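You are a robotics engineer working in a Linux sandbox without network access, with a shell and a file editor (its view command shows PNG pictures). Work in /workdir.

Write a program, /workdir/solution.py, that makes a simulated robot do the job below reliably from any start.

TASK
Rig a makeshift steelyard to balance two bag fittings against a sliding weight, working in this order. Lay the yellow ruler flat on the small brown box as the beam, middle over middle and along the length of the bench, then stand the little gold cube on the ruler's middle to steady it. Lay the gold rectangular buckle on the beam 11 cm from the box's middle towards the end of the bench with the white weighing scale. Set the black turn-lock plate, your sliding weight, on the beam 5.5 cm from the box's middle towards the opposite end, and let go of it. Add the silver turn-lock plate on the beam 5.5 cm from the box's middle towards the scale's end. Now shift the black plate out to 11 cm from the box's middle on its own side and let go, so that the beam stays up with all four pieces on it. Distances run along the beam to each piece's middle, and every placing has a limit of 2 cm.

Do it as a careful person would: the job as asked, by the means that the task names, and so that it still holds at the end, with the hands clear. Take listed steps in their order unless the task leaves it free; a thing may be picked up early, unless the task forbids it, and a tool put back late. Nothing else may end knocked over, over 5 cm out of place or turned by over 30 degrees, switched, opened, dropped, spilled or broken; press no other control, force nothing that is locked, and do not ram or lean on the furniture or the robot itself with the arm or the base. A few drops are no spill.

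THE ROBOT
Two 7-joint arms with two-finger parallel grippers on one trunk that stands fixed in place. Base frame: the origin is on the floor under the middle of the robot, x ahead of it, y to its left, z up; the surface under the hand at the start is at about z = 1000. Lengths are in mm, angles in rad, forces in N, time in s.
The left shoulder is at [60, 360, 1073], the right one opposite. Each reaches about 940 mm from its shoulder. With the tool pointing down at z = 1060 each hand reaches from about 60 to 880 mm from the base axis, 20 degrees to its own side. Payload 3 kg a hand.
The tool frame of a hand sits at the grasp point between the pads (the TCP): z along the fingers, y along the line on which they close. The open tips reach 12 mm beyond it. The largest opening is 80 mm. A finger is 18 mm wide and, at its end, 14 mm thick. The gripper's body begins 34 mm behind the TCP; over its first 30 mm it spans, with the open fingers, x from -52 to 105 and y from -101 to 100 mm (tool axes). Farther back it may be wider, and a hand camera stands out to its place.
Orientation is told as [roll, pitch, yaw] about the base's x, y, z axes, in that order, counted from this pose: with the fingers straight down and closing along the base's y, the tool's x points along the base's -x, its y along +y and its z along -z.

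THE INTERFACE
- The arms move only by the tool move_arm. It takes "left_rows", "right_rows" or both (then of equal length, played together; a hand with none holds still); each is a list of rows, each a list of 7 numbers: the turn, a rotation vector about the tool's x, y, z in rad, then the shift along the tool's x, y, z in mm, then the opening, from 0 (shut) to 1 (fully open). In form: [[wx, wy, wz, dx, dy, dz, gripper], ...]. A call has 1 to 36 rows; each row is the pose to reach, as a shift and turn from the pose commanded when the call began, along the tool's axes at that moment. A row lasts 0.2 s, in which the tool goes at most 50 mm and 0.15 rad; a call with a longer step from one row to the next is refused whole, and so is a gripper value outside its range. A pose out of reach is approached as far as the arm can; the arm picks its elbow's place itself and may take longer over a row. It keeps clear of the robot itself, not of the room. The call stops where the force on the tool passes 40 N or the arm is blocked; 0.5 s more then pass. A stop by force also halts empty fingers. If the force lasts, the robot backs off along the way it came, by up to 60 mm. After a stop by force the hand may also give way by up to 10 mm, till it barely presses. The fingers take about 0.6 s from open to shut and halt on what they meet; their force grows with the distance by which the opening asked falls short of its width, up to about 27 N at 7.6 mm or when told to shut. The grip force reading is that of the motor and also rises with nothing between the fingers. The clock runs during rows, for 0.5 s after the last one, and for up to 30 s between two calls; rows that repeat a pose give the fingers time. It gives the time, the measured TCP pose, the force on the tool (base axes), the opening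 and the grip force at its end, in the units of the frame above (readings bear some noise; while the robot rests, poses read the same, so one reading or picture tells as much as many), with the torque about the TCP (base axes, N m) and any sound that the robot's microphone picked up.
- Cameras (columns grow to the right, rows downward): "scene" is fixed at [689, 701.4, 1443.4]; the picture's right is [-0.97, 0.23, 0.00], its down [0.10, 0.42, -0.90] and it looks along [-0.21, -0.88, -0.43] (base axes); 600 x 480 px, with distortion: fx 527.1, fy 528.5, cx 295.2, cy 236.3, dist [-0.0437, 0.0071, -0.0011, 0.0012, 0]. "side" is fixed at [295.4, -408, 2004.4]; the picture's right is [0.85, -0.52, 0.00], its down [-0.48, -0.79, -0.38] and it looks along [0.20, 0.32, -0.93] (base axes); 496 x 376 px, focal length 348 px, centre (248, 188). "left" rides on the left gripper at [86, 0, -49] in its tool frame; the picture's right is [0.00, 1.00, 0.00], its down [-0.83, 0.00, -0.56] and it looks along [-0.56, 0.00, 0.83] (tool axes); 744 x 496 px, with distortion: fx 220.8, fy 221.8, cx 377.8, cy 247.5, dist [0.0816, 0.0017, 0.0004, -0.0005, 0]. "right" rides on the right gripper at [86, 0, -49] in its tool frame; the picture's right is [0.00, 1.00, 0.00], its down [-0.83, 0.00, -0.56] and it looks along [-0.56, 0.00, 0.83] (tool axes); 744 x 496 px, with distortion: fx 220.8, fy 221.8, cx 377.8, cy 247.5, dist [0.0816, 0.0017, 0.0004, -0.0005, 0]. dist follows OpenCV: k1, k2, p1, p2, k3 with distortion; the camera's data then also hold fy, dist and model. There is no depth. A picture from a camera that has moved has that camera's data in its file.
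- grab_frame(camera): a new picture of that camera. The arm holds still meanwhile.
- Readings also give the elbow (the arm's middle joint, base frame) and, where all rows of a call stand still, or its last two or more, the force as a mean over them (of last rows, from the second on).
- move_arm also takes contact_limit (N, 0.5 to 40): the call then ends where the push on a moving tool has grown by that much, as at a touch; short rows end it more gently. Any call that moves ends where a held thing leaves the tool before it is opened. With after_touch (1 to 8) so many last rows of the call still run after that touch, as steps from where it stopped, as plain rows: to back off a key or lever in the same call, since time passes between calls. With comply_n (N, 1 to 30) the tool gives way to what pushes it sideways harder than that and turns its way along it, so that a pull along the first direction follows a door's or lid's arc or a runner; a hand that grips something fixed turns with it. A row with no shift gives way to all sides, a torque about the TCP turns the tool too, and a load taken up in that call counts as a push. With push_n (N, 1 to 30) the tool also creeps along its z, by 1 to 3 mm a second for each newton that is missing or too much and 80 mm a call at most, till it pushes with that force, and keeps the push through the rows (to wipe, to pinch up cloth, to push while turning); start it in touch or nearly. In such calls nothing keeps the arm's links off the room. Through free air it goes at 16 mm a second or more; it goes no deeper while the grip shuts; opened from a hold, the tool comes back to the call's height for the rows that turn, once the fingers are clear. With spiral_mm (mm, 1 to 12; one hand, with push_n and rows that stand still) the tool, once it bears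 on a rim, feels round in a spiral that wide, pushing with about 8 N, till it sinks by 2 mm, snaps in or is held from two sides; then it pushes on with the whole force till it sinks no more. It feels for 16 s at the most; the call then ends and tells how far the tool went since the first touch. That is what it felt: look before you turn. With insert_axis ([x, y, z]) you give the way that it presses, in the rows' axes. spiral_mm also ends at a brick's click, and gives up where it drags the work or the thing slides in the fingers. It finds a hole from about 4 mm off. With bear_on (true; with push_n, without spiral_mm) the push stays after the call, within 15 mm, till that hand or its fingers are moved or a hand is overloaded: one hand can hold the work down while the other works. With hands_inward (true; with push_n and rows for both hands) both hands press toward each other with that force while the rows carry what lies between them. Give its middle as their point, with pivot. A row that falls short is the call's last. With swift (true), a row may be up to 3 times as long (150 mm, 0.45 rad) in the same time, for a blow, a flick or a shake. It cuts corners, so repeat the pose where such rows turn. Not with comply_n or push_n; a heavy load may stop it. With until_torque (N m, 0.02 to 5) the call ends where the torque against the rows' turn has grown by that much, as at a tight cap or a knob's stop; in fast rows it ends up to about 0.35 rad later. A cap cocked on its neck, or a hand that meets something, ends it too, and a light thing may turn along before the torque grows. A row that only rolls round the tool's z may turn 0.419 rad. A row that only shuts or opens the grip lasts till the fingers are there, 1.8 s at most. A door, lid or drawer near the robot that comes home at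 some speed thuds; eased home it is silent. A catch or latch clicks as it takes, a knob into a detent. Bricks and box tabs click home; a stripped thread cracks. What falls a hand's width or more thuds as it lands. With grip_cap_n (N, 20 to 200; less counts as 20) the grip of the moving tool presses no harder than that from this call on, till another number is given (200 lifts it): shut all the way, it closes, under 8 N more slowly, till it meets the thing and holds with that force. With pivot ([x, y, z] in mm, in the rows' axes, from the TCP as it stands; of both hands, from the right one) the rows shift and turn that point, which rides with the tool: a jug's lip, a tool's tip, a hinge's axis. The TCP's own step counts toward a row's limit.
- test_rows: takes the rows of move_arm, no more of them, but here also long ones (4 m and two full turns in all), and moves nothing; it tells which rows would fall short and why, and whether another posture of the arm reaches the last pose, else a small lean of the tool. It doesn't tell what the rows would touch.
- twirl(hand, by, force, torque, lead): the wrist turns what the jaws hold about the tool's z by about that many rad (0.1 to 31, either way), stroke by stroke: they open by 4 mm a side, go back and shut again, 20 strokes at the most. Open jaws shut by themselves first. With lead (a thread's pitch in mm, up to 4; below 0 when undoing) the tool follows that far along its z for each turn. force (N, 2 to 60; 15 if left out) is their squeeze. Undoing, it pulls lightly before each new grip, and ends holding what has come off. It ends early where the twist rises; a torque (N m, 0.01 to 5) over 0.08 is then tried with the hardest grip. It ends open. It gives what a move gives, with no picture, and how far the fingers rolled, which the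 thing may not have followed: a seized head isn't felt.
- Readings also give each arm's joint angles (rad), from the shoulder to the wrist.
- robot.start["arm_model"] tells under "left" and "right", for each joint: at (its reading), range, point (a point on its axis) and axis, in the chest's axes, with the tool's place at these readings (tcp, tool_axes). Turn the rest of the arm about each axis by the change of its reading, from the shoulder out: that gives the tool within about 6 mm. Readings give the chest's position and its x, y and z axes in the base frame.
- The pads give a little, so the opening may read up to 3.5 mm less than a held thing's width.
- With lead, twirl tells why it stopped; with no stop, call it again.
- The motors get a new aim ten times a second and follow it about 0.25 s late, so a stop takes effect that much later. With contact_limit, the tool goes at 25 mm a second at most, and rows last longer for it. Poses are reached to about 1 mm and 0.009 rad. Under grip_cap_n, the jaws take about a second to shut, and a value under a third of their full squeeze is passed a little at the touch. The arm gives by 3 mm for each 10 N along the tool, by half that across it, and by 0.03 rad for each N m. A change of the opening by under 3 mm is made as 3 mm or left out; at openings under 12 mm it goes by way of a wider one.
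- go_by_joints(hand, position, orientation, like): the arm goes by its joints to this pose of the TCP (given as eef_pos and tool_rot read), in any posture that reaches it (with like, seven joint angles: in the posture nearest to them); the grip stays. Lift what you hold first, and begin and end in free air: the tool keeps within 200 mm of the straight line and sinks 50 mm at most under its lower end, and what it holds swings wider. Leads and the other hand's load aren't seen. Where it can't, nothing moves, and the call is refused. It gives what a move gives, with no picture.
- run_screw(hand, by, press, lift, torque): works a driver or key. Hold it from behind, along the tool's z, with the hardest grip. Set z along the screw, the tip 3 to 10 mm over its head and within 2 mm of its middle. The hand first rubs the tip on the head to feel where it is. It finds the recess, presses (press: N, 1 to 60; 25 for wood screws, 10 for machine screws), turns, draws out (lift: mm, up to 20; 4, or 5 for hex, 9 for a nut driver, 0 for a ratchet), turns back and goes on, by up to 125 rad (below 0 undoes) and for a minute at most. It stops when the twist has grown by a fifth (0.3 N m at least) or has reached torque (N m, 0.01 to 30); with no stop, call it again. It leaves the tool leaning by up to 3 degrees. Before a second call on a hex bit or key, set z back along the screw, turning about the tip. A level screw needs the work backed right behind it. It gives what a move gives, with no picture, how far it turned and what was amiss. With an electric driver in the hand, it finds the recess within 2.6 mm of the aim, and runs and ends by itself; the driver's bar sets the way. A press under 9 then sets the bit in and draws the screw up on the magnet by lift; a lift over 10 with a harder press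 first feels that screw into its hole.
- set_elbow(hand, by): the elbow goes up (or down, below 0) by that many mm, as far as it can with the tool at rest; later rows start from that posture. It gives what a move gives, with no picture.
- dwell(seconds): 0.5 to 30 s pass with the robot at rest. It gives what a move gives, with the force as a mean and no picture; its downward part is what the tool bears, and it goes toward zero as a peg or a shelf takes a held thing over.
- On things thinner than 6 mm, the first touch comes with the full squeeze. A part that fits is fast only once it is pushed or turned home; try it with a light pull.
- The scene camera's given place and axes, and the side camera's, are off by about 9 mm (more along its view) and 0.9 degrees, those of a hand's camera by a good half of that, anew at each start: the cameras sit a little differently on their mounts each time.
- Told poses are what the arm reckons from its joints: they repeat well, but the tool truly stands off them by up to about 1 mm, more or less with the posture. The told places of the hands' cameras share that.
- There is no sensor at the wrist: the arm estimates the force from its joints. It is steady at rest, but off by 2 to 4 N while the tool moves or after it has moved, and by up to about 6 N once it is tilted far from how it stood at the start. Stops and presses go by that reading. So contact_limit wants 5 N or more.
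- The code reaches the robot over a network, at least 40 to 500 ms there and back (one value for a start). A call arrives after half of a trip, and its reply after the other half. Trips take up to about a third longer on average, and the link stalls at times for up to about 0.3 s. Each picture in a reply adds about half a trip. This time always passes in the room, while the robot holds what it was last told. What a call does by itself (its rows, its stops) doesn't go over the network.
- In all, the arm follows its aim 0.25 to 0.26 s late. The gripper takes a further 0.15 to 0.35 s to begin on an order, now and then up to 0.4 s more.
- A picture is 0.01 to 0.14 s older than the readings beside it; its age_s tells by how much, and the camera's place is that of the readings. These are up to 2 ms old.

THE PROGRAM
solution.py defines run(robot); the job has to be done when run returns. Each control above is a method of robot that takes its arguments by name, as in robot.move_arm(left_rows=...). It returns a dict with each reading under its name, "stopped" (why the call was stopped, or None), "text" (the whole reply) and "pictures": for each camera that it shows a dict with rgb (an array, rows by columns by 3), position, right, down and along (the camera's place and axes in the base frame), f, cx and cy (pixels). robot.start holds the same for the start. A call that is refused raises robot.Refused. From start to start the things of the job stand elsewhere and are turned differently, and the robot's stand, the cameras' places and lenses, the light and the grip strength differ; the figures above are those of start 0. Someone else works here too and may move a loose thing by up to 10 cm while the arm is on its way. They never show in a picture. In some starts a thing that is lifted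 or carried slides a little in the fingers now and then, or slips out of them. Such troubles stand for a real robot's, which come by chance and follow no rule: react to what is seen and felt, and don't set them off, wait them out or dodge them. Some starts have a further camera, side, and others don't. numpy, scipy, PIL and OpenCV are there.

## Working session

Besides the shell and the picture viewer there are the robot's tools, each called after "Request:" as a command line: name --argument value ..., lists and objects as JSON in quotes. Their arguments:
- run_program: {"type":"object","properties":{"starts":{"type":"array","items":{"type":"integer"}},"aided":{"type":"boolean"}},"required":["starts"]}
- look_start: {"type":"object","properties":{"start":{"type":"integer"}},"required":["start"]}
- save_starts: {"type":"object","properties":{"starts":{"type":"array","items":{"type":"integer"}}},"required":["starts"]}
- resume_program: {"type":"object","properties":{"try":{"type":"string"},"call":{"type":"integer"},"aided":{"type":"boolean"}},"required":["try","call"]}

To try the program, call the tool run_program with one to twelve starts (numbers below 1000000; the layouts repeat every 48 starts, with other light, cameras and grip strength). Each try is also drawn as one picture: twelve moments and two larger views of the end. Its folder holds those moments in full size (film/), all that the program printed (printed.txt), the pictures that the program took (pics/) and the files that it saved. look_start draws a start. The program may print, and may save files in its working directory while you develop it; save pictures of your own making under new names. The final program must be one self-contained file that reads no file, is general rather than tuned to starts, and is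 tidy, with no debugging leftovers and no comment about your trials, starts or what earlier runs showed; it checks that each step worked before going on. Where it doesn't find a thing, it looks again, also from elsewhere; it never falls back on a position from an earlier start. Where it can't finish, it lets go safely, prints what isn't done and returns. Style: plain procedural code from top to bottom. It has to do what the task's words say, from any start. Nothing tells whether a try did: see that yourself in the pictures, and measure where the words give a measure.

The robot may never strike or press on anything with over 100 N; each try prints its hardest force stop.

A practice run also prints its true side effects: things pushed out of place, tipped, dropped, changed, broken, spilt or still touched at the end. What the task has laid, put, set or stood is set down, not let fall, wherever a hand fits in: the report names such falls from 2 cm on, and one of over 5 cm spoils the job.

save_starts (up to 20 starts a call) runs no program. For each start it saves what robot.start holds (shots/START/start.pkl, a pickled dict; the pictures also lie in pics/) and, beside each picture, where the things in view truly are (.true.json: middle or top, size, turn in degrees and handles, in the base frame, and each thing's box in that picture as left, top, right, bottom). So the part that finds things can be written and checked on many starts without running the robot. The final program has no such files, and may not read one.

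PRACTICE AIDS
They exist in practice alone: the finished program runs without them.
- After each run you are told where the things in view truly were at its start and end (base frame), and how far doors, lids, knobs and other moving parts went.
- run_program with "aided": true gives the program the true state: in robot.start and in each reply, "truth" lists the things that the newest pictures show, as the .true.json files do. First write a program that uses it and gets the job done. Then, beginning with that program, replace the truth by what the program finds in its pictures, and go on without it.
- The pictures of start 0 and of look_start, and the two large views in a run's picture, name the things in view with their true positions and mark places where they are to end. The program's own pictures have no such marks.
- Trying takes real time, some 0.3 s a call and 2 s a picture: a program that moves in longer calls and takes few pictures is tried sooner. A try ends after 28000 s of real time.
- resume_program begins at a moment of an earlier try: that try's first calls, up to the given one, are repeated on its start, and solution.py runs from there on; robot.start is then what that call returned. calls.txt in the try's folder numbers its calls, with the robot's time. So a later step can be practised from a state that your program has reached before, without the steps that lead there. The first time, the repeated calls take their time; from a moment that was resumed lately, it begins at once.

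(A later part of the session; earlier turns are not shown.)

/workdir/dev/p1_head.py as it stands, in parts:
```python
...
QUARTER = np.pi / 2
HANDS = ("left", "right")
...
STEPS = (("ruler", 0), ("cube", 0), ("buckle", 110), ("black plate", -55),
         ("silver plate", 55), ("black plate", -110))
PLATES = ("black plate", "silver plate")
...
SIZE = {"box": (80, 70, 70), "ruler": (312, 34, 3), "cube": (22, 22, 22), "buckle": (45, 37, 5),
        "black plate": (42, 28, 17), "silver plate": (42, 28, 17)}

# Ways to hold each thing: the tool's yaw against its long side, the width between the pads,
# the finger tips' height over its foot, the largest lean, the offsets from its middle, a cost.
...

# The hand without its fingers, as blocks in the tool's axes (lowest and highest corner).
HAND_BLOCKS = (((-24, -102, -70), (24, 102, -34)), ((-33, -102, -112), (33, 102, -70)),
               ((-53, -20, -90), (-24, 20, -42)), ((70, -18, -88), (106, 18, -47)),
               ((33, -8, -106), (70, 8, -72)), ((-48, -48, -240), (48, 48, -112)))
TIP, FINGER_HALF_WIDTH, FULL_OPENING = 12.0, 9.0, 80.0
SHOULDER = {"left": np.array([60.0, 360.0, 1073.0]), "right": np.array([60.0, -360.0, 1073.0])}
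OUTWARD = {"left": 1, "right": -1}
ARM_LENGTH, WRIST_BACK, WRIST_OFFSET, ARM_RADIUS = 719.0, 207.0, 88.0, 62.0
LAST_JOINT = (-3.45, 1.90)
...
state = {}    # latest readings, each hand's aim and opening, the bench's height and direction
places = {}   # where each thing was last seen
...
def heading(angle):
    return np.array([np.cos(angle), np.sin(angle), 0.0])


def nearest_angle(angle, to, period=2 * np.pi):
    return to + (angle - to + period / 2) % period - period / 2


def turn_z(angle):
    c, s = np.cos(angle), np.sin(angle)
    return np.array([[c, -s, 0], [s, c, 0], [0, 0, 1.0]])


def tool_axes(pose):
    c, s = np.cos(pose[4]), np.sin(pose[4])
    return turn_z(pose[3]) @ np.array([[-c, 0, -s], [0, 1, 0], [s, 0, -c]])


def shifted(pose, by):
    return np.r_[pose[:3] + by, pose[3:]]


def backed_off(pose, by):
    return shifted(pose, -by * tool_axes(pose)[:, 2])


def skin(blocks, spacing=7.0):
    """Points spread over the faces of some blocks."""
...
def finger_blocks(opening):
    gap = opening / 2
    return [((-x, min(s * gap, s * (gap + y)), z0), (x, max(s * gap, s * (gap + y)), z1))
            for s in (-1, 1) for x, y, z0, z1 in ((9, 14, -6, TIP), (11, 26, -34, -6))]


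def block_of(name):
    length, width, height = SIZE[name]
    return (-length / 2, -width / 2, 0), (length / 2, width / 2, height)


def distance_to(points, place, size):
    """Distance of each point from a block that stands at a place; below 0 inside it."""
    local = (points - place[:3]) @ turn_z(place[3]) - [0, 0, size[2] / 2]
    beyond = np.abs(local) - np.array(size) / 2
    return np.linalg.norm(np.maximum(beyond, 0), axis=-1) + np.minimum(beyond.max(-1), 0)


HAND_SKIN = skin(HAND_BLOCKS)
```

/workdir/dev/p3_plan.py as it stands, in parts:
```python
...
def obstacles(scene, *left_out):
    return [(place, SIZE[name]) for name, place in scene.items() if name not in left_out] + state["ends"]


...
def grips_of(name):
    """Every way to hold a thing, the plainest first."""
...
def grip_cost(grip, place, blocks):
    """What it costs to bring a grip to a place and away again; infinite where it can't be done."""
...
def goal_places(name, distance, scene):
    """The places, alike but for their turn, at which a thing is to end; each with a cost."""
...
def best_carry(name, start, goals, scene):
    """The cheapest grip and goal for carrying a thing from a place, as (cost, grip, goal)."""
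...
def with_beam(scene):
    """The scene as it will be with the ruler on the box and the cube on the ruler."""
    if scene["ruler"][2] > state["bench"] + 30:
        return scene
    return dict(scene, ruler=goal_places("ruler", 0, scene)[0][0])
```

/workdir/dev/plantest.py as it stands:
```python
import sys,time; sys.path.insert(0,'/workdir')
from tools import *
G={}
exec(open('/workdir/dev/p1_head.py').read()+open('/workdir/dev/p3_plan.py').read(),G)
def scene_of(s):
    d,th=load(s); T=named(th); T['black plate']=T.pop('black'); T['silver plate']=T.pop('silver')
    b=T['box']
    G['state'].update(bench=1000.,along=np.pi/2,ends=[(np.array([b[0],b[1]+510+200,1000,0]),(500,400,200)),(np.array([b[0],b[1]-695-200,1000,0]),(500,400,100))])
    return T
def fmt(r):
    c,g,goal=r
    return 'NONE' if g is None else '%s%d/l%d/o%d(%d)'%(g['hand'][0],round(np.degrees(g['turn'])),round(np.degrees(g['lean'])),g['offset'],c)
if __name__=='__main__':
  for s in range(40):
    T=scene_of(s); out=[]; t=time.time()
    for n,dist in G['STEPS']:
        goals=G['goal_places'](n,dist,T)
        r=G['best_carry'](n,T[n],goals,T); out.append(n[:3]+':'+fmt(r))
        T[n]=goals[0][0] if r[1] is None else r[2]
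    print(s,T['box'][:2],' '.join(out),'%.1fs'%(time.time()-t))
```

```bash
cd /workdir; cat >> dev/p3_plan.py <<'E'


def clear_spots(name, scene):
    """Bare places on the bench, away from the beam and the other things, the nearest first."""
    box, start = scene["box"], scene[name]
    others = obstacles(scene, name)
    beam = goal_places("ruler", 0, scene)[0][0] - [0, 0, SIZE["box"][2], 0]
    outline = skin([block_of(name)], 15)
    spots = []
    for across, along in itertools.product(range(-160, 121, 40), range(-400, 401, 40)):
        spot = np.r_[box[:3] + turn_z(state["along"] - QUARTER) @ [across, along, 0], state["along"]]
        points = outline @ turn_z(spot[3]).T + spot[:3]
        room = min(distance_to(points, place, size).min() for place, size in others)
        beam_room = np.inf if name == "ruler" else distance_to(spot[:3], beam, SIZE["ruler"])
        if room > 45 and beam_room > 100 and is_bare(points):
            spots.append((np.linalg.norm(spot[:2] - start[:2]) + 3 * max(0, 160 - beam_room), spot))
    return [spot for _, spot in sorted(spots, key=lambda entry: entry[0])]


def best_detour(name, distance, scene):
    """The cheapest carry to a clear spot from which a thing can go on to its goal."""
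    later = scene if name == "ruler" else with_beam(scene)
    blocks = obstacles(scene, name)
    holds = []
    for grip in grips_of(name):
        if holds and grip["cost"] > min(cost for cost, _ in holds) + 15:
            break
        holds.append((grip["cost"] + grip_cost(grip, scene[name], blocks), grip))
    holds = [hold for hold in holds if hold[0] < np.inf]
    best, tried = (np.inf, None, None), 0
    for rank, spot in enumerate(clear_spots(name, scene) if holds else ()):
        turned = [spot + [0, 0, 0, k * QUARTER] for k in ((0, 2) if name != "cube" else range(4))]
        cost, grip, place = min(((cost + grip_cost(grip, place, blocks), grip, place)
                                 for cost, grip in holds for place in turned), key=lambda entry: entry[0])
        if cost + rank < best[0]:
            cost += rank + best_carry(name, place, goal_places(name, distance, later), later)[0]
            best = min(best, (cost, grip, place), key=lambda entry: entry[0])
        tried += best[0] < np.inf
        if tried == 6:
            break
    return best


def plan_carry(name, distance, scene):
    """The next carry for a thing, as (grip, goal, whether that is only a stop on the bench)."""
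    later = scene if name == "ruler" else with_beam(scene)
    cost, grip, goal = best_carry(name, scene[name], goal_places(name, distance, later), later)
    if cost > 24 and scene[name][2] < state["bench"] + 30:
        detour = best_detour(name, distance, scene)
        if detour[0] + 10 < cost:
            return detour[1], detour[2], True
    return grip, goal, False
E
cat > dev/plantest2.py <<'E'
import sys; sys.path.insert(0,'/workdir/dev')
from plantest import *
def setup(s):
    T=scene_of(s); b=T['box']
    G['is_bare']=lambda P: P[:,0].min()>b[0]-200 and P[:,0].max()<b[0]+150 
    return T
for s in range(40):
    T=setup(s); out=[]; t=time.time()
    for n,dist in G['STEPS'][1:5]+G['STEPS'][:1]:
        g,goal,det=G['plan_carry'](n,dist,T)
        if det:
            out.append('[%s %s->%s]'%(n[:3],fmt((0,g,0)),(goal-T['box'])[:2].round())); T[n]=goal
    for n,dist in G['STEPS']:
        goals=G['goal_places'](n,dist,T)
        r=G['best_carry'](n,T[n],goals,T)
        if r[0]>12: out.append(n[:3]+':'+fmt(r))
        T[n]=goals[0][0] if r[1] is None else r[2]
    print(s,T['box'][:2],' '.join(out),'%.1fs'%(time.time()-t),flush=True)
E
python3 dev/plantest2.py
```

```text
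0 [670.   0.] [buc l0/l0/o0(0)->[120. 280.]] cub:r90/l-15/o0(15) 3.1s
1 [720.   0.] bla:l0/l-15/o0(22) 4.1s
2 [ 670. -100.] [buc l180/l-5/o0(0)->[-160.  120.]] 5.7s
3 [720.   0.] cub:r270/l20/o0(46) buc:NONE bla:l0/l-15/o0(22) 5.1s
4 [720.  50.] rul:r0/l0/o-60(30) 6.1s
5 [720.  50.] [buc l270/l20/o0(0)->[-160.  240.]] rul:r0/l0/o-60(29) 8.5s
6 [670.   0.]  3.0s
7 [670. -50.] cub:NONE 4.3s
8 [570. 100.]  2.5s
9 [670. -50.] [cub r0/l0/o0(0)->[-160. -240.]] [buc l180/l0/o0(0)->[120. 280.]] 6.2s
10 [720.   0.] bla:l0/l-15/o0(22) 4.2s
11 [570. 100.] [buc l180/l0/o0(0)->[  0. 320.]] 3.2s
12 [670.   0.] cub:r90/l15/o0(25) 4.0s
13 [620.   0.] [buc r90/l0/o0(0)->[-160. -240.]] 5.4s
14 [670. 100.] [buc l0/l-15/o-10(0)->[-160.  120.]] rul:r180/l0/o-30(19) 6.7s
15 [670.   0.] [buc l270/l0/o-8(0)->[-160.  240.]] cub:r180/l-15/o0(20) 5.9s
16 [670.   0.]  2.6s
17 [720.   0.] [cub r0/l0/o0(0)->[  40. -320.]] bla:l0/l-15/o0(22) 8.9s
18 [570. 100.] buc:l90/l-10/o-8(65) 4.6s
19 [670.  50.]  2.7s
20 [720.   0.] bla:l0/l-15/o0(22) 4.2s
21 [670.   0.]  2.6s
22 [670.  50.] cub:r90/l10/o0(21) 2.1s
23 [670.   0.] [buc l270/l0/o0(0)->[-160.  280.]] 4.6s
24 [570.   0.]  3.7s
25 [670. 100.] rul:r180/l0/o-30(19) 3.9s
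26 [670.  50.] [buc l0/l0/o0(0)->[  0. 320.]] 4.6s
27 [720.  50.] [buc l180/l0/o-10(0)->[  0. 320.]] rul:r0/l0/o-60(29) cub:r90/l-10/o0(24) 9.8s
28 [ 570. -100.] rul:r180/l0/o-90(37) 4.7s
29 [570.   0.]  3.0s
30 [670.   0.]  2.7s
31 [670.  50.]  3.0s
32 [720. -50.] bla:r180/l-15/o0(22) 6.0s
33 [670. -50.]  3.4s
34 [720. -50.] [cub r90/l0/o0(0)->[ -40. -320.]] bla:r180/l-15/o0(22) 7.7s
35 [720.   0.] rul:r180/l-15/o-60(80) bla:l0/l-15/o0(22) 5.3s
36 [770. 100.] [rul r180/l-10/o-90(0)->[ -40. -280.]] rul:l0/l-15/o-90(92) cub:l90/l-15/o0(20) buc:l90/l0/o0(14) bla:l0/l-15/o0(23) bla:l0/l-20/o0(35) 10.0s
37 [670.   0.] [buc l90/l0/o0(0)->[120. 280.]] 4.0s
38 [670.   0.]  2.6s
39 [670. -50.] [buc l180/l0/o0(0)->[-160.  240.]] 5.1s
```

```bash
cd /workdir; python3 - <<'E'
import re
h=open('dev/p1_head.py').read()
a=h.index('# Ways to hold'); b=h.index('# The hand without')
h=h[:a]+'''# Ways to hold each thing: the tool's yaw against its long side in degrees, the width between the
# pads (None for a grip askew, only good for a move on the bench), the finger tips' height over
# its foot, the largest lean in degrees, the offsets from its middle, and a cost.
PLATE_GRIPS = (((0,), 5.5, 6, 40, (0, -6, 6), 0), ((90,), 20, 6, 40, (0,), 15),
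               ((-25, 25), None, 7, 40, (0,), 50))
GRIPS = {"ruler": (((0,), 34, 0, 15, (0, -20, 20, -40, 40, -60, 60, -80, 80, -100, 100), 0),),
         "cube": (((0, 90), 22, 4, 40, (0, -6, 6), 0), ((0, 90), 22, 13, 40, (0, -6, 6), 15),
                  ((-20, 20, 70, 110), None, 8, 40, (0,), 50)),
         "buckle": (((0,), 37, 0, 40, (0, -10, 10), 0), ((90,), 43, 0, 40, (0, -8, 8), 3),
                    ((-45, -22, 22, 45, 68, 112), None, 0, 30, (0,), 50)),
         "black plate": PLATE_GRIPS, "silver plate": PLATE_GRIPS}

'''+h[b:]
h=h.replace("((-53, -20, -90), (-24, 20, -42))","((-53, -19, -92), (-24, 19, -46))")
open('dev/p1_head.py','w').write(h)
E
cat > dev/p3_plan.py <<'E'
# ---------------------------------------------------------------- planning

def bearing(hand, pose):
    x, y, _ = pose[:3] - SHOULDER[hand]
    return np.arctan2(y, x)


def wrist_of(hand, pose):
    """The wrist's middle when the arm reaches out straight to a pose, and the way it points."""
    along = tool_axes(pose)[:, 2]
    out = pose[:3] - WRIST_BACK * along - SHOULDER[hand]
    out = out - along * (out @ along)
    out /= np.linalg.norm(out)
    return pose[:3] - WRIST_BACK * along - WRIST_OFFSET * out, out


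def spare_reach(hand, pose):
    return ARM_LENGTH - np.linalg.norm(wrist_of(hand, pose)[0] - SHOULDER[hand])


def within_reach(hand, pose):
    """The pose, drawn in towards the shoulder if it is too far out."""
    for _ in range(3):
        pose = shifted(pose, -max(0, LEAST_SPARE - spare_reach(hand, pose)) * heading(bearing(hand, pose)))
    return pose


def within_wrist_range(hand, pose):
    """The pose with its yaw counted as the last joint can take it, or None."""
    x, y, _ = wrist_of(hand, pose)[1] @ tool_axes(pose)
    joint = nearest_angle(-OUTWARD[hand] * np.arctan2(y, -x), np.mean(LAST_JOINT))
    if not LAST_JOINT[0] < joint < LAST_JOINT[1]:
        return None
    return np.r_[pose[:3], nearest_angle(pose[3], bearing(hand, pose) + OUTWARD[hand] * joint), pose[4]]


def is_raised(place):
    return place[2] > state["bench"] + 30


def obstacles(scene, *left_out):
    return [(place, SIZE[name]) for name, place in scene.items() if name not in left_out] + state["ends"]


def clearance(hand, pose, fingers, blocks):
    """The least gap between the hand or forearm and the blocks or the bench."""
    axes = tool_axes(pose)
    body, fingers = HAND_SKIN @ axes.T + pose[:3], fingers @ axes.T + pose[:3]
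    wrist = wrist_of(hand, pose)[0]
    forearm = wrist + np.linspace(0, 0.4, 8)[:, None] * (SHOULDER[hand] + [0, 0, 160] - wrist)
    gaps = [body[:, 2].min() - state["bench"]]
    for place, size in blocks:
        top = place[2] + size[2]
        if forearm[:, 2].min() < top + ARM_RADIUS + 15:
            gaps.append(distance_to(forearm, place, size).min() - ARM_RADIUS)
        if distance_to(pose[:3], place, size) < 220:
            near = np.vstack([body[body[:, 2] < top + 15], fingers[fingers[:, 2] < top - 1]])
            gaps.append(distance_to(near, place, size).min(initial=np.inf))
    return min(gaps)


def grips_of(name):
    """Every way to hold a thing, the plainest first."""
    length, _, height = SIZE[name]
    grips = []
    for turns, width, lift, most_lean, offsets, cost in GRIPS[name]:
        opening = min((width or length + 12) + 18, FULL_OPENING)
        fingers = skin(finger_blocks(opening))
        for hand, turn, flip, lean, offset in itertools.product(
                HANDS, turns, (0, 180), range(-most_lean, most_lean + 1, 5), offsets):
            tilt = np.radians(lean)
            grips.append({"name": name, "hand": hand, "turn": np.radians(turn + flip), "lean": tilt,
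                          "offset": offset, "width": width, "opening": opening, "fingers": fingers,
                          "lift": lift, "depth": height - lift,
                          "height": lift + TIP * np.cos(tilt) + FINGER_HALF_WIDTH * abs(np.sin(tilt)),
                          "cost": cost + abs(lean) * (1 if lift else 3) + 120 * abs(offset) / length})
    return sorted(grips, key=lambda grip: grip["cost"])


def pose_for(grip, place):
    yaw = place[3] + grip["turn"]
    point = place[:3] + grip["offset"] * heading(yaw) + [0, 0, grip["height"]]
    return within_wrist_range(grip["hand"], np.r_[point, yaw, grip["lean"]])


def way_out(grip, pose):
    """The poses from a grip back along the fingers to where the hand waits and looks."""
    back = 36 if pose[2] > state["bench"] + 60 else 60
    return [pose] + [within_reach(grip["hand"], backed_off(pose, by)) for by in range(12, back + 1, 12)]


def grip_cost(grip, place, blocks):
    """What it costs to bring a grip to a place and away again; infinite where it can't be done."""
    hand, pose = grip["hand"], pose_for(grip, place)
    if pose is None:
        return np.inf
    spare = min(spare_reach(hand, pose), spare_reach(hand, backed_off(pose, grip["depth"] + 4)))
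    if spare < LEAST_SPARE:
        return np.inf
    way = way_out(grip, pose)
    way += [within_reach(hand, shifted(way[-1], [0, 0, up]))
            for up in np.arange(15, state["bench"] + 110 - way[-1][2], 15)]
    gap = np.inf
    for step in way:
        gap = min(gap, clearance(hand, step, grip["fingers"], blocks))
        if gap < 4:
            return np.inf
    return (2 * max(0, 12 - gap) + 0.4 * max(0, 20 - spare) + 0.01 * (400 - OUTWARD[hand] * place[1])
            + 2 * abs(pose[3] - bearing(hand, pose)))


def goal_places(name, distance, scene):
    """The places, alike but for their turn, at which a thing is to end; each with a cost."""
    box, along = scene["box"], state["along"]
    if name == "ruler":
        return [(np.r_[box[:2], box[2] + SIZE["box"][2], along + flip], 0) for flip in (0, np.pi)]
    beam = scene["ruler"]
    direction = nearest_angle(beam[3], along, np.pi)
    point = beam[:3] + heading(direction) * (distance + (box[:3] - beam[:3]) @ heading(direction))
    return [(np.r_[point[:2], beam[2] + SIZE["ruler"][2], direction + k * QUARTER], 8 * (k % 2))
            for k in range(4)]


def cheapest(options):
    return min(options, key=lambda option: option[0], default=(np.inf, None, None))


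def best_carry(name, goals, scene):
    """The cheapest way to carry a thing to one of its goals, as (cost, grip, goal)."""
    blocks = obstacles(scene, name)
    best = (np.inf, None, None)
    for grip in grips_of(name):
        cost = grip["cost"]
        if grip["width"] and cost < best[0]:
            cost += grip_cost(grip, scene[name], blocks)
            if cost < best[0]:
                best = cheapest([best] + [(cost + extra + grip_cost(grip, goal, blocks), grip, goal)
                                          for goal, extra in goals])
    return best


def good_grips(grips, targets, blocks):
    """Those grips that work at one of some places and cost little more than the best, with their cost."""
    found, least = [], np.inf
    for grip in grips:
        if grip["cost"] < least + 20:
            cost = grip["cost"] + min(extra + grip_cost(grip, place, blocks) for place, extra in targets)
            least = min(least, cost)
            found.append((cost, grip))
    return sorted((entry for entry in found if entry[0] < least + 20), key=lambda entry: entry[0])


def cheapest_at(place, priced_grips, blocks):
    best = (np.inf, None, None)
    for cost, grip in priced_grips:
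        if cost < best[0]:
            best = cheapest([best, (cost + grip_cost(grip, place, blocks), grip, place)])
    return best


def clear_spots(name, scene):
    """Bare places on the bench, away from the beam and the other things, each with a cost."""
    box, others = scene["box"], obstacles(scene, name)
    beam = np.r_[box[:3], state["along"]]
    outline = skin([block_of(name)], 15) @ turn_z(state["along"]).T
    spots = []
    for along, across in itertools.product(range(-390, 391, 30), range(-180, 181, 30)):
        spot = shifted(beam, turn_z(state["along"]) @ [along, across, 0])
        room = min(distance_to(outline + spot[:3], place, size).min() for place, size in others)
        beam_room = np.inf if name == "ruler" else distance_to(spot[:3], beam, SIZE["ruler"])
        if room > 22 and beam_room > 90 and is_bare(outline + spot[:3]):
            spots.append((0.02 * np.linalg.norm(spot[:2] - scene[name][:2])
                          + 0.2 * max(0, 60 - room) + 0.05 * max(0, 160 - beam_room), spot))
    return sorted(spots, key=lambda entry: entry[0])


def best_detour(name, goals, scene, later):
    """The cheapest carry to a clear spot from which a thing can go on to its goal later."""
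    now_blocks, later_blocks, grips = obstacles(scene, name), obstacles(later, name), grips_of(name)
    first = good_grips(grips, [(scene[name], 0)], now_blocks)
    second = good_grips([grip for grip in grips if grip["width"]], goals, later_blocks)
    best = (np.inf, None, None)
    for extra, spot in clear_spots(name, scene) if first and second else ():
        if first[0][0] + second[0][0] + extra + 12 > best[0]:
            break
        turned = [spot + [0, 0, 0, k * QUARTER] for k in (range(4) if name == "cube" else (0, 2))]
        cost, grip, place = cheapest(cheapest_at(place, first, now_blocks) for place in turned)
        if cost + second[0][0] + extra < best[0]:
            onward = min(cheapest_at(place, second, later_blocks)[0] for place in turned)
            best = cheapest([best, (cost + onward + extra, grip, place)])
    return best


def plan_carry(name, distance):
    """The next carry for a thing, as (grip, goal, whether that is only a stop on the bench)."""
    later = dict(places)
    if name != "ruler" and not is_raised(places["ruler"]):
        later["ruler"] = goal_places("ruler", 0, places)[0][0]
    goals = goal_places(name, distance, later)
    cost, grip, goal = best_carry(name, goals, later)
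    if cost > 35:
        detour = best_detour(name, goals, places, later)
        if detour[0] + 5 < cost:
            return detour[1], detour[2], True
    return grip, goal, False
E
sed -i 's/^LAST_JOINT = .*/LAST_JOINT, LEAST_SPARE = (-3.45, 1.90), 4.0/' dev/p1_head.py
cat > dev/plantest2.py <<'E'
import sys; sys.path.insert(0,'/workdir/dev')
from plantest import *
def setup(s):
    T=scene_of(s); b=T['box']
    G['is_bare']=lambda P: P[:,0].min()>b[0]-200 and P[:,0].max()<b[0]+150 
    G['places'].clear(); G['places'].update(T)
    return G['places']
def sim(T):
    out=[]
    for n,dist in G['STEPS'][1:5]+G['STEPS'][:1]:
        g,goal,det=G['plan_carry'](n,dist)
        if det:
            out.append('[%s %s->%s]'%(n[:3],fmt((g['cost'],g,0)),(goal-T['box'])[:2].round())); T[n]=goal
    for n,dist in G['STEPS']:
        goals=G['goal_places'](n,dist,T)
        r=G['best_carry'](n,goals,T)
        if r[1] is None or r[1]['cost']>3 or r[0]>30: out.append(n[:3]+':'+fmt(r))
        T[n]=goals[0][0] if r[1] is None else r[2]
    return out
if __name__=='__main__':
  for s in range(40):
    T=setup(s); t=time.time(); out=sim(T)
    print(s,T['box'][:2],' '.join(out),'%.1fs'%(time.time()-t),flush=True)
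E
python3 dev/plantest2.py
```

```text
0 [670.   0.] [buc l0/l0/o0(0)->[ 90. 300.]] cub:r90/l-10/o0(21) 1.5s
1 [720.   0.] bla:l0/l-10/o0(25) 1.4s
2 [ 670. -100.] [buc l180/l-5/o0(15)->[-180.  120.]] 2.4s
3 [720.   0.] [buc l45/l-10/o0(80)->[120. 270.]] cub:r270/l20/o0(50) bla:l0/l-10/o0(25) 3.2s
4 [720.  50.] rul:r0/l0/o-20(23) cub:r270/l-10/o0(17) 1.1s
5 [720.  50.] [buc l270/l20/o0(63)->[-180.  120.]] rul:r0/l0/o-20(23) 2.1s
6 [670.   0.]  0.8s
7 [670. -50.] [cub r180/l5/o0(20)->[-180.  120.]] 2.3s
8 [570. 100.]  0.5s
9 [670. -50.] [cub r0/l0/o0(0)->[-180. -120.]] [buc l180/l0/o0(0)->[ 90. 300.]] 2.9s
10 [720.   0.] bla:l0/l-10/o0(25) 0.9s
11 [570. 100.] [buc l180/l0/o0(0)->[  0. 330.]] 0.9s
12 [670.   0.] cub:r90/l10/o0(28) 0.6s
13 [620.   0.] [buc r90/l0/o0(3)->[-180. -120.]] 1.6s
14 [670. 100.] [buc l0/l-15/o-10(71)->[-180.  -90.]] 2.2s
15 [670.   0.] [buc l270/l0/o0(3)->[-180.  120.]] cub:r180/l-15/o0(25) 1.7s
16 [670.   0.]  0.6s
17 [720.   0.] [cub r0/l0/o0(0)->[  90. -300.]] bla:l0/l-10/o0(25) 1.8s
18 [570. 100.] buc:l90/l-15/o0(71) 2.4s
19 [670.  50.]  1.0s
20 [720.   0.] bla:l0/l-10/o0(25) 1.5s
21 [670.   0.]  1.0s
22 [670.  50.] cub:r90/l5/o0(25) 0.9s
23 [670.   0.] buc:l270/l-5/o0(37) 1.7s
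24 [570.   0.]  1.2s
25 [670. 100.]  1.1s
26 [670.  50.] [buc l0/l0/o0(0)->[-180.  150.]] 1.2s
27 [720.  50.] [buc l180/l0/o-10(26)->[-180.  120.]] rul:r0/l0/o-20(23) cub:r90/l-10/o0(22) 1.7s
28 [ 570. -100.] rul:r180/l0/o-80(41) 1.4s
29 [570.   0.]  0.7s
30 [670.   0.]  0.6s
31 [670.  50.] rul:l0/l0/o20(19) 0.8s
32 [720. -50.] bla:r180/l-10/o0(27) 1.1s
33 [670. -50.]  0.7s
34 [720. -50.] [cub r90/l0/o0(0)->[ -30. -330.]] bla:r180/l-10/o0(27) 1.6s
35 [720.   0.] rul:r180/l0/o-20(24) bla:l0/l-10/o0(25) 1.0s
36 [770. 100.] [rul r180/l0/o-60(23)->[ -90. -180.]] cub:l90/l-10/o0(26) bla:l0/l-10/o0(25) bla:l0/l-15/o0(36) 2.8s
37 [670.   0.] [buc l90/l0/o0(3)->[120. 270.]] 1.1s
38 [670.   0.]  0.9s
39 [670. -50.]  0.9s
```

```bash
cd /workdir; cat > dev/p4_move.py <<'E'


# ---------------------------------------------------------------- moving

def reading(hand, what):
    return np.array(state["reply"][f"{hand}_{what}"], float)


def measured_pose(hand):
    point, (_, lean, yaw) = reading(hand, "eef_pos"), reading(hand, "tool_rot")
    rough_yaw = bearing(hand, point) + OUTWARD[hand] * reading(hand, "joint angles")[6]
    return np.r_[point, nearest_angle(yaw, rough_yaw), lean]


def measured_axes(hand):
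    return Rotation.from_euler("xyz", reading(hand, "tool_rot")).as_matrix() @ np.diag([-1.0, 1, -1])


def follow(hand, way, step, **options):
    """Take the tool through some poses, so many mm a row. Tells whether it came to the last."""
    poses = [state["aim"][hand]]
    for end in way:
        start = poses[-1]
        count = max(1, np.linalg.norm(end[:3] - start[:3]) / step, np.abs(end[3:] - start[3:]).sum() / 0.12)
        poses += list(np.linspace(start, end, int(np.ceil(count)) + 1)[1:])
    for first in range(1, len(poses), 24):
        part = poses[first:first + 24]
        aim, axes = state["aim"][hand], state["axes"][hand]
        rows = [[*Rotation.from_matrix(axes.T @ tool_axes(pose)).as_rotvec(), *((pose[:3] - aim[:3]) @ axes),
                 state["opening"][hand] / FULL_OPENING] for pose in part]
        state["reply"] = robot.move_arm(**{f"{hand}_rows": np.array(rows).tolist()}, **options)
        miss = measured_pose(hand) - part[-1]
        arrived = np.linalg.norm(miss[:3]) < 3.5 and np.abs(miss[3:]).max() < 0.03
        if state["reply"]["stopped"] or not arrived:
            state["aim"][hand], state["axes"][hand] = measured_pose(hand), measured_axes(hand)
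            return False
        state["aim"][hand], state["axes"][hand] = part[-1], tool_axes(part[-1])
    return True


def set_fingers(hand, opening):
    state["opening"][hand] = opening
    follow(hand, [state["aim"][hand]] * 2, 1)
    return float(reading(hand, "width"))


def feel_along(hand, way, step):
    """Follow a way gently, and give up where the tool twice meets something at one spot."""
    for _ in range(4):
        before = state["aim"][hand]
        ahead = np.argmin([np.linalg.norm(pose[:3] - before[:3]) for pose in way])
        if follow(hand, way[min(ahead + 1, len(way) - 1):], step, contact_limit=6):
            return True
        if np.linalg.norm(state["aim"][hand][:3] - before[:3]) < 1.5 or "left the tool" in state["reply"]["text"]:
            break
    return False


def touch_down(hand, pose):
    """Lower the tool until it rests on something at about this pose. Tells whether it does."""
    feel_along(hand, [shifted(pose, [0, 0, -5])], 1.0)
    return abs(state["aim"][hand][2] - pose[2]) < 3.5


def safe_height(pose, shape, blocks, least):
    """The height at which a shape, given in the tool's axes, passes over the bench and the blocks."""
    points = shape @ tool_axes(pose).T
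    height = state["bench"] + least - points[:, 2].min()
    for place, size in blocks:
        level = (points + pose[:3]) * [1, 1, 0] + [0, 0, place[2]]
        over = points[distance_to(level, place, size) < 15, 2]
        height = max(height, place[2] + size[2] + 10 - over.min(initial=np.inf))
    return height


def travel(hand, goal, held=None):
    """Go to a pose over everything in the way; low with a load, well up without one."""
    start = state["aim"][hand]
    shape = np.vstack([HAND_SKIN, skin(finger_blocks(FULL_OPENING))] + ([held["skin"]] if held else []))
    blocks = obstacles(places, held and held["name"])
    count = max(np.linalg.norm(goal[:2] - start[:2]) / 24, np.abs(goal[3:] - start[3:]).sum() / 0.11)
    if count < 0.5:
        return follow(hand, [goal], 20)
    way = np.linspace(start, goal, int(count) + 2)
    if held:
        way[:, 2] = min(start[2], goal[2])
    needed = np.array([max(safe_height(nearby, shape, blocks, 30 if held else 100)
                           for nearby in (pose, within_reach(hand, shifted(pose, [0, 0, 60])))) for pose in way])
    apart = np.abs(np.subtract.outer(np.arange(len(way)), np.arange(len(way))))
    way[:, 2] = np.maximum(way[:, 2], (needed - 20 * np.maximum(apart - 1, 0)).max(1))
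    return follow(hand, [within_reach(hand, pose) for pose in way] + [goal], 32 if held else 45)


def park(hand):
    if np.abs(state["aim"][hand] - PARKED[hand]).max() > 1:
        state["opening"][hand] = FULL_OPENING
        travel(hand, PARKED[hand])
E
cat > dev/aided_job.py <<'E'


PARKED = {h: np.array([400., 400 * OUTWARD[h], 1260, 0, 0]) for h in HANDS}
import pickle
LOG = []
def truth():
    th = state["reply"]["truth"]; out = {}
    m = {'ruler': 'ruler', 'small brown box': 'box', 'letter die': 'cube', 'buckle': 'buckle'}
    pl = iter(PLATES)
    for t in th:
        n = m.get(t['name']) or (next(pl) if t['name'] == 'turn-lock plate' else None)
        if n: out[n] = np.array([*t['centre'][:2], t['foot_top_z'][0], np.radians(t['yaw']), t['tilt'], t['centre'][2]])
    return out
def tr(n):
    t = truth()[n]; return '%s %s yaw %d tilt %d' % (n, t[[0, 1, 5]], np.degrees(t[3]), t[4])
def snap(hand, tag, name=None):
    r = robot.grab_frame(camera=hand); state["reply"]["truth"] = r["truth"]
    p = dict(r["pictures"][hand]); p["rgb"] = cv2.imencode('.png', p["rgb"])[1]
    LOG.append(dict(tag=tag, name=name, hand=hand, pic=p, truth=truth(), pose=measured_pose(hand), axes=measured_axes(hand), width=float(reading(hand, 'width'))))
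def is_bare(P):
    b = state["b0"]; return P[:, 0].min() > b[0] - 200 and P[:, 0].max() < b[0] + 150
def refresh():
    for n, t in truth().items():
        if n in places and np.linalg.norm(places[n][:3] - t[:3]) > 6: print('   CHANGED', n, places[n][:3].round(), '->', tr(n), state["reply"]["time"])
        places[n] = t[:4]
def say(*a): print('%6.1f' % state["reply"]["time"], *a)

def carry(grip, goal, detour):
    name, hand = grip["name"], grip["hand"]
    say(name, hand, 'turn', round(np.degrees(grip["turn"])), 'lean', round(np.degrees(grip["lean"])), 'off', grip["offset"], 'lift', grip["lift"], 'detour' if detour else '', goal.round(1))
    park(HANDS[1 - HANDS.index(hand)])
    was = places[name]
    way = way_out(grip, pose_for(grip, was))
    state["opening"][hand] = grip["opening"]
    if not travel(hand, way[-1]): say('TRAVEL SHORT', state["reply"]["stopped"], measured_pose(hand).round(2), way[-1].round(2))
    snap(hand, 'hover', name); refresh()
    if np.linalg.norm(was[:2] - places[name][:2]) > 3: return False
    pose = way[0]
    ok = feel_along(hand, way[:0:-1] + [shifted(pose, [0, 0, 0 if grip["lift"] else 3])], 5)
    if ok and not grip["lift"]: ok = touch_down(hand, pose)
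    if not ok: say('DESCENT STOPPED', state["reply"]["stopped"], measured_pose(hand).round(2), pose.round(2))
    refresh()
    if not ok or np.linalg.norm(was[:2] - places[name][:2]) > 3:
        follow(hand, way[1:], 15); return False
    if grip["lean"] or not grip["lift"]: snap(hand, 'down', name)
    w = set_fingers(hand, 0); height = measured_pose(hand)[2] - was[2]
    say('  shut', w, 'height %.1f (%.1f)' % (height, grip["height"]), tr(name))
    snap(hand, 'shut', name)
    local = (skin([block_of(name)]) @ turn_z(was[3]).T + was[:3] - pose[:3]) @ tool_axes(pose)
    held = {"name": name, "skin": local}
    def rel():
        t = truth()[name]; m = measured_pose(hand)
        return 'rel %s yaw %d tilt %d w %.1f' % (((t[[0, 1, 5]] - m[:3]) @ turn_z(m[3])).round(1), np.degrees(nearest_angle(t[3] - m[3], 0, QUARTER)), t[4], reading(hand, 'width'))
    say('  ', rel())
    ok = follow(hand, way[1:], 12); say('  lifted', rel())
    target = pose_for(dict(grip, height=height), goal); way2 = way_out(grip, target)
    if ok: ok = travel(hand, way2[-1], held); say('  carried', rel())
    if ok:
        snap(hand, 'held', name)
        ok = follow(hand, way2[:0:-1], 6); say('  low', rel())
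    if ok:
        snap(hand, 'low', name)
        if detour or name in ("ruler", "cube"):
            follow(hand, [shifted(target, [0, 0, 3])], 3); ok = touch_down(hand, target)
        else: ok = follow(hand, [shifted(target, [0, 0, 1.2])], 2.5)
        say('  set', ok, rel(), 'z err %.1f' % (measured_pose(hand)[2] - target[2]), tr('ruler'))
    if not ok or reading(hand, 'width') < 2:
        say('  LOST?', state["reply"]["stopped"], measured_pose(hand).round(2), tr(name))
    set_fingers(hand, grip["opening"])
    if np.linalg.norm(state["aim"][hand][:3] - target[:3]) < 20: follow(hand, way2[1:], 10)
    snap(hand, 'after', name); say('  after', tr(name))
    places[name] = truth()[name][:4]; refresh()
    return np.linalg.norm(places[name][:3] - goal[:3]) < 8 and not detour

def run(the_robot):
    global robot
    robot = the_robot
    state.update(reply=robot.start, bench=1000., along=QUARTER, opening={h: 80. for h in HANDS})
    state.update(aim={h: measured_pose(h) for h in HANDS}, axes={h: measured_axes(h) for h in HANDS})
    follow('left', [state['aim']['left']], 10)
    refresh(); b = state["b0"] = places["box"]
    state["ends"] = [(np.array([b[0], b[1] + 710, 1000, 0]), (500, 400, 195)), (np.array([b[0], b[1] - 895, 1000, 0]), (500, 400, 100))]
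    try:
        for hand, pose in (("left", [480, 200, 1250, 0, 0]), ("right", [480, -280, 1250, 0, 0]), ("left", [620, 100, 1230, 0, 0.25]), ("right", [620, -330, 1230, 0, 0.25])):
            travel(hand, np.array(pose, float)); snap(hand, 'survey'); refresh()
        for name, distance in STEPS[1:5]:
            for _ in range(4):
                grip, goal, detour = plan_carry(name, distance)
                if not detour: break
                carry(grip, goal, detour)
        for name, distance in STEPS:
            for _ in range(5):
                grip, goal, detour = plan_carry(name, distance)
                if grip is None: say('NO PLAN', name); return
                if truth()[name][4] > 10: say('TILTED', tr(name)); return
                if carry(grip, goal, detour): break
            else: say('GAVE UP'); return
        hand = grip["hand"]; state["opening"][hand] = 80.
        travel(hand, within_reach(hand, np.r_[places["box"][:3] + [-50, 0, 190], 0, 0])); snap(hand, 'final')
        park(hand); say('DONE')
    finally:
        pickle.dump(LOG, open('log.pkl', 'wb'))
E
cat dev/p1_head.py dev/p3_plan.py dev/p4_move.py dev/aided_job.py > solution.py; python3 -c "import solution"
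```

```text
(no output)
```

Request:
run_program --starts '[3,36]' --aided true

```text
start 3: the program ran to its end; ended at 246 s after 138 calls; force stops 0; side effects: none; picture: runs/005_start3/film.png
truly, at the start (base frame, mm): ruler middle [662.0, -225.0, 1001.0], turned -90.0 degrees; small brown box middle [720.0, 0.0, 1035.0], turned -90.0 degrees; letter die middle [840.0, -27.0, 1011.0], turned -81.0 degrees; buckle middle [813.0, 56.0, 1002.0], turned -55.0 degrees; turn-lock plate middle [640.0, 250.0, 1008.0], turned -90.0 degrees; turn-lock plate middle [560.0, 10.0, 1008.0], turned -90.0 degrees; counting scale tare key middle [603.0, 538.0, 1050.0], slid to -0.0 (shut 0.0, open 2.0); sample key middle [603.0, 566.0, 1050.0], slid to -0.0 (shut 0.0, open 2.0)
truly, at the end (base frame, mm): ruler middle [719.0, 1.0, 1071.0], turned -90.0 degrees; small brown box middle [720.0, 0.0, 1035.0], turned -90.0 degrees; letter die middle [719.0, 0.0, 1084.0], turned -90.0 degrees; buckle middle [720.0, 109.0, 1075.0], turned -90.0 degrees; turn-lock plate middle [720.0, -110.0, 1081.0], turned -90.0 degrees; turn-lock plate middle [719.0, 56.0, 1081.0], turned -90.0 degrees
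truly, parts that move: counting scale tare key slides from 0 (shut) to 2 (open) mm: -0 at the start, -0 to -0 on the way, -0 at the end; sample key slides from 0 (shut) to 2 (open) mm: -0 at the start, -0 to -0 on the way, -0 at the end; counting scale pan slides from -2 (shut) to 12 (open) mm: 0.5 at the start, 0.5 to 0.5 on the way, 0.5 at the end
0.  -6.1] yaw 0 tilt 0 w 21.8
 121.3   set True rel [-0.1  0.2 -5.9] yaw 0 tilt 0 w 21.8 z err -0.3 ruler [7.190e+02 1.000e+00 1.071e+03] yaw -90 tilt 0
 124.8   after cube [ 719.    0. 1084.] yaw -90 tilt 0
 124.8 buckle left turn 90 lean -5 off 0 lift 0  [ 719.   110.  1073.     4.7]
 149.1   shut 44.0 height 13.2 (12.7) buckle [ 840.  269. 1002.] yaw -90 tilt 0
 149.1    rel [  0.3   0.3 -11.2] yaw 0 tilt 0 w 44.0
 151.5   lifted rel [  0.9  -0.1 -10.3] yaw 0 tilt 1 w 44.0
 154.5   carried rel [  0.6  -0.5 -10.8] yaw 0 tilt 0 w 44.0
 156.7   low rel [  0.6   0.3 -10.4] yaw 0 tilt 1 w 44.0
 158.7   set True rel [  0.9  -0.5 -10.4] yaw 0 tilt 1 w 44.0 z err 0.2 ruler [7.190e+02 1.000e+00 1.071e+03] yaw -90 tilt 0
 162.2   after buckle [ 720.  109. 1075.] yaw -90 tilt 0
 162.2 black plate left turn 0 lean -10 off 0 lift 6  [ 719.   -55.  1073.     4.7]
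 173.8   shut 5.4 height 17.8 (19.4) black plate [ 640.  250. 1009.] yaw -90 tilt 0
 173.8    rel [-1.  -0.1 -8.8] yaw 0 tilt 0 w 5.4
 176.0   lifted rel [-1.3  0.3 -9.4] yaw 0 tilt 0 w 5.4
 180.1   carried rel [-0.5  0.2 -9.1] yaw 0 tilt 1 w 5.4
 182.1   low rel [-1.1  0.6 -9.3] yaw 0 tilt 1 w 5.4
 184.0   set True rel [-0.6  0.5 -8.8] yaw 0 tilt 1 w 5.4 z err 0.0 ruler [7.190e+02 1.000e+00 1.071e+03] yaw -90 tilt 0
 187.4   after black plate [ 717.  -54. 1081.] yaw -90 tilt 0
 187.4 silver plate left turn 0 lean 0 off 0 lift 6  [ 719.    55.  1073.     4.7]
 196.2   shut 5.5 height 16.4 (18.0) silver plate [ 561.   10. 1009.] yaw -89 tilt 0
 196.2    rel [-1.5 -0.4 -7.4] yaw 0 tilt 0 w 5.5
 198.2   lifted rel [-1.3  0.1 -7.7] yaw 0 tilt 0 w 5.4
 200.8   carried rel [-1.6  0.4 -7.8] yaw 0 tilt 0 w 5.4
 202.7   low rel [-1.7  0.3 -8.4] yaw 0 tilt 0 w 5.4
 204.7   set True rel [-1.5  0.6 -8.3] yaw 0 tilt 0 w 5.4 z err -0.1 ruler [7.190e+02 1.000e+00 1.071e+03] yaw -90 tilt 0
 208.0   after silver plate [ 719.   56. 1081.] yaw -90 tilt 0
 208.0 black plate right turn 180 lean 0 off 0 lift 6  [ 719.  -110.  1073.     4.7]
 224.6   shut 5.3 height 18.0 (18.0) black plate [ 717.  -54. 1081.] yaw -90 tilt 0
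 224.6    rel [ -0.4   0.3 -10. ] yaw 0 tilt 0 w 5.3
 226.2   lifted rel [-1.  -0.3 -9.5] yaw 0 tilt 0 w 5.3
 227.9   carried rel [-0.5  0.4 -9. ] yaw 0 tilt 0 w 5.3
 229.8   low rel [-0.5  0.3 -9.8] yaw 0 tilt 0 w 5.3
 231.8   set True rel [-0.3 -0.2 -9.1] yaw 0 tilt 0 w 5.3 z err 2.1 ruler [7.190e+02 1.000e+00 1.071e+03] yaw -90 tilt 0
 235.4   after black plate [ 720. -110. 1081.] yaw -90 tilt 0
 246.4 DONE

start 36: the program ran to its end; ended at 242 s after 131 calls; force stops 0; side effects: none; picture: runs/005_start36/film.png
truly, at the start (base frame, mm): ruler middle [826.0, -129.0, 1001.0], turned -90.0 degrees; small brown box middle [770.0, 100.0, 1035.0], turned -90.0 degrees; letter die middle [614.0, -230.0, 1011.0], turned -94.0 degrees; buckle middle [712.0, 292.0, 1002.0], turned -161.0 degrees; turn-lock plate middle [690.0, 350.0, 1008.0], turned -90.0 degrees; turn-lock plate middle [610.0, 110.0, 1008.0], turned -90.0 degrees; counting scale tare key middle [653.0, 638.0, 1050.0], slid to -0.0 (shut 0.0, open 2.0); sample key middle [653.0, 666.0, 1050.0], slid to -0.0 (shut 0.0, open 2.0)
truly, at the end (base frame, mm): ruler middle [770.0, 101.0, 1071.0], turned -90.0 degrees; small brown box middle [770.0, 100.0, 1035.0], turned -90.0 degrees; letter die middle [769.0, 100.0, 1084.0], turned -90.0 degrees; buckle middle [770.0, 210.0, 1075.0], turned -90.0 degrees; turn-lock plate middle [769.0, -10.0, 1081.0], turned 0.0 degrees; turn-lock plate middle [769.0, 155.0, 1081.0], turned -90.0 degrees; parcel tape roll middle [720.0, -650.0, 1072.0], turned 91.0 degrees
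truly, parts that move: counting scale tare key slides from 0 (shut) to 2 (open) mm: -0 at the start, -0 to -0 on the way, -0 at the end; sample key slides from 0 (shut) to 2 (open) mm: -0 at the start, -0 to -0 on the way, -0 at the end
 0 w 21.8
 118.7   low rel [-0.1  0.4 -6.9] yaw 0 tilt 0 w 21.8
 125.5   set True rel [-0.8  0.2 -6.7] yaw 0 tilt 0 w 21.8 z err -0.2 ruler [ 770.  101. 1071.] yaw -90 tilt 0
 129.1   after cube [ 769.  100. 1084.] yaw -90 tilt 0
 129.1 buckle left turn 90 lean 0 off 0 lift 0  [ 770.   210.  1073.     4.7]
 144.8   shut 44.0 height 12.4 (12.0) buckle [ 712.  292. 1003.] yaw -161 tilt 0
 144.8    rel [-0.3 -0.5 -9.4] yaw 0 tilt 0 w 44.0
 147.0   lifted rel [  0.3  -0.  -10.1] yaw 0 tilt 0 w 44.0
 150.9   carried rel [  0.8   0.  -10.2] yaw 0 tilt 0 w 44.0
 153.1   low rel [ 0.8  0.1 -9.2] yaw 0 tilt 0 w 44.0
 155.4   set True rel [ 0.5  0.  -9.8] yaw 0 tilt 0 w 44.0 z err 1.4 ruler [ 770.  101. 1071.] yaw -90 tilt 0
 158.9   after buckle [ 770.  210. 1075.] yaw -90 tilt 0
 158.9 black plate left turn 0 lean -10 off 0 lift 6  [ 770.    45.  1073.     4.7]
 170.8   shut 5.3 height 20.0 (19.4) black plate [ 689.  350. 1008.] yaw -90 tilt 0
 170.8    rel [ -0.2  -0.1 -12. ] yaw 0 tilt 0 w 5.3
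 173.3   lifted rel [ -0.2   0.6 -11.2] yaw 0 tilt 0 w 5.3
 177.4   carried rel [ -0.2  -0.  -11.1] yaw 0 tilt 0 w 5.3
 180.1   low rel [ -0.4   0.1 -11.2] yaw 0 tilt 0 w 5.3
 182.3   set True rel [ -0.1  -0.2 -12.1] yaw 0 tilt 0 w 5.3 z err 1.1 ruler [ 770.  101. 1071.] yaw -90 tilt 0
 185.9   after black plate [ 770.   45. 1081.] yaw -90 tilt 0
 185.9 silver plate left turn 0 lean 0 off 0 lift 6  [ 770.   155.  1073.     4.7]
 195.1   shut 5.3 height 18.6 (18.0) silver plate [ 609.  110. 1009.] yaw -90 tilt 0
 195.1    rel [-0.2 -0.2 -9.6] yaw 0 tilt 0 w 5.3
 197.4   lifted rel [  0.1   0.5 -10.2] yaw 0 tilt 0 w 5.3
 200.2   carried rel [  0.2  -0.3 -10.3] yaw 0 tilt 0 w 5.3
 202.5   low rel [  0.   -0.3 -10.6] yaw 0 tilt 0 w 5.3
 204.7   set True rel [ -0.5  -0.3 -10.6] yaw 0 tilt 0 w 5.3 z err 1.0 ruler [ 770.  101. 1071.] yaw -90 tilt 0
 208.3   after silver plate [ 769.  155. 1081.] yaw -90 tilt 0
 208.3 black plate left turn 0 lean -15 off 0 lift 6  [ 770.   -10.  1073.     6.3]
 217.4   shut 5.4 height 19.5 (19.9) black plate [ 769.   45. 1081.] yaw -90 tilt 1
 217.4    rel [ -0.3   0.2 -11.5] yaw 0 tilt 1 w 5.4
 219.7   lifted rel [ -0.2  -0.2 -10.7] yaw 0 tilt 1 w 5.4
 224.0   carried rel [ -0.4   0.3 -10.3] yaw 0 tilt 1 w 5.4
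 226.5   low rel [  0.1   0.3 -10.5] yaw 0 tilt 1 w 5.4
 228.7   set True rel [  0.1   0.5 -10.9] yaw 0 tilt 1 w 5.4 z err 1.4 ruler [ 770.  101. 1071.] yaw -90 tilt 0
 232.3   after black plate [ 769.  -10. 1081.] yaw 0 tilt 0
 241.6 DONE
```

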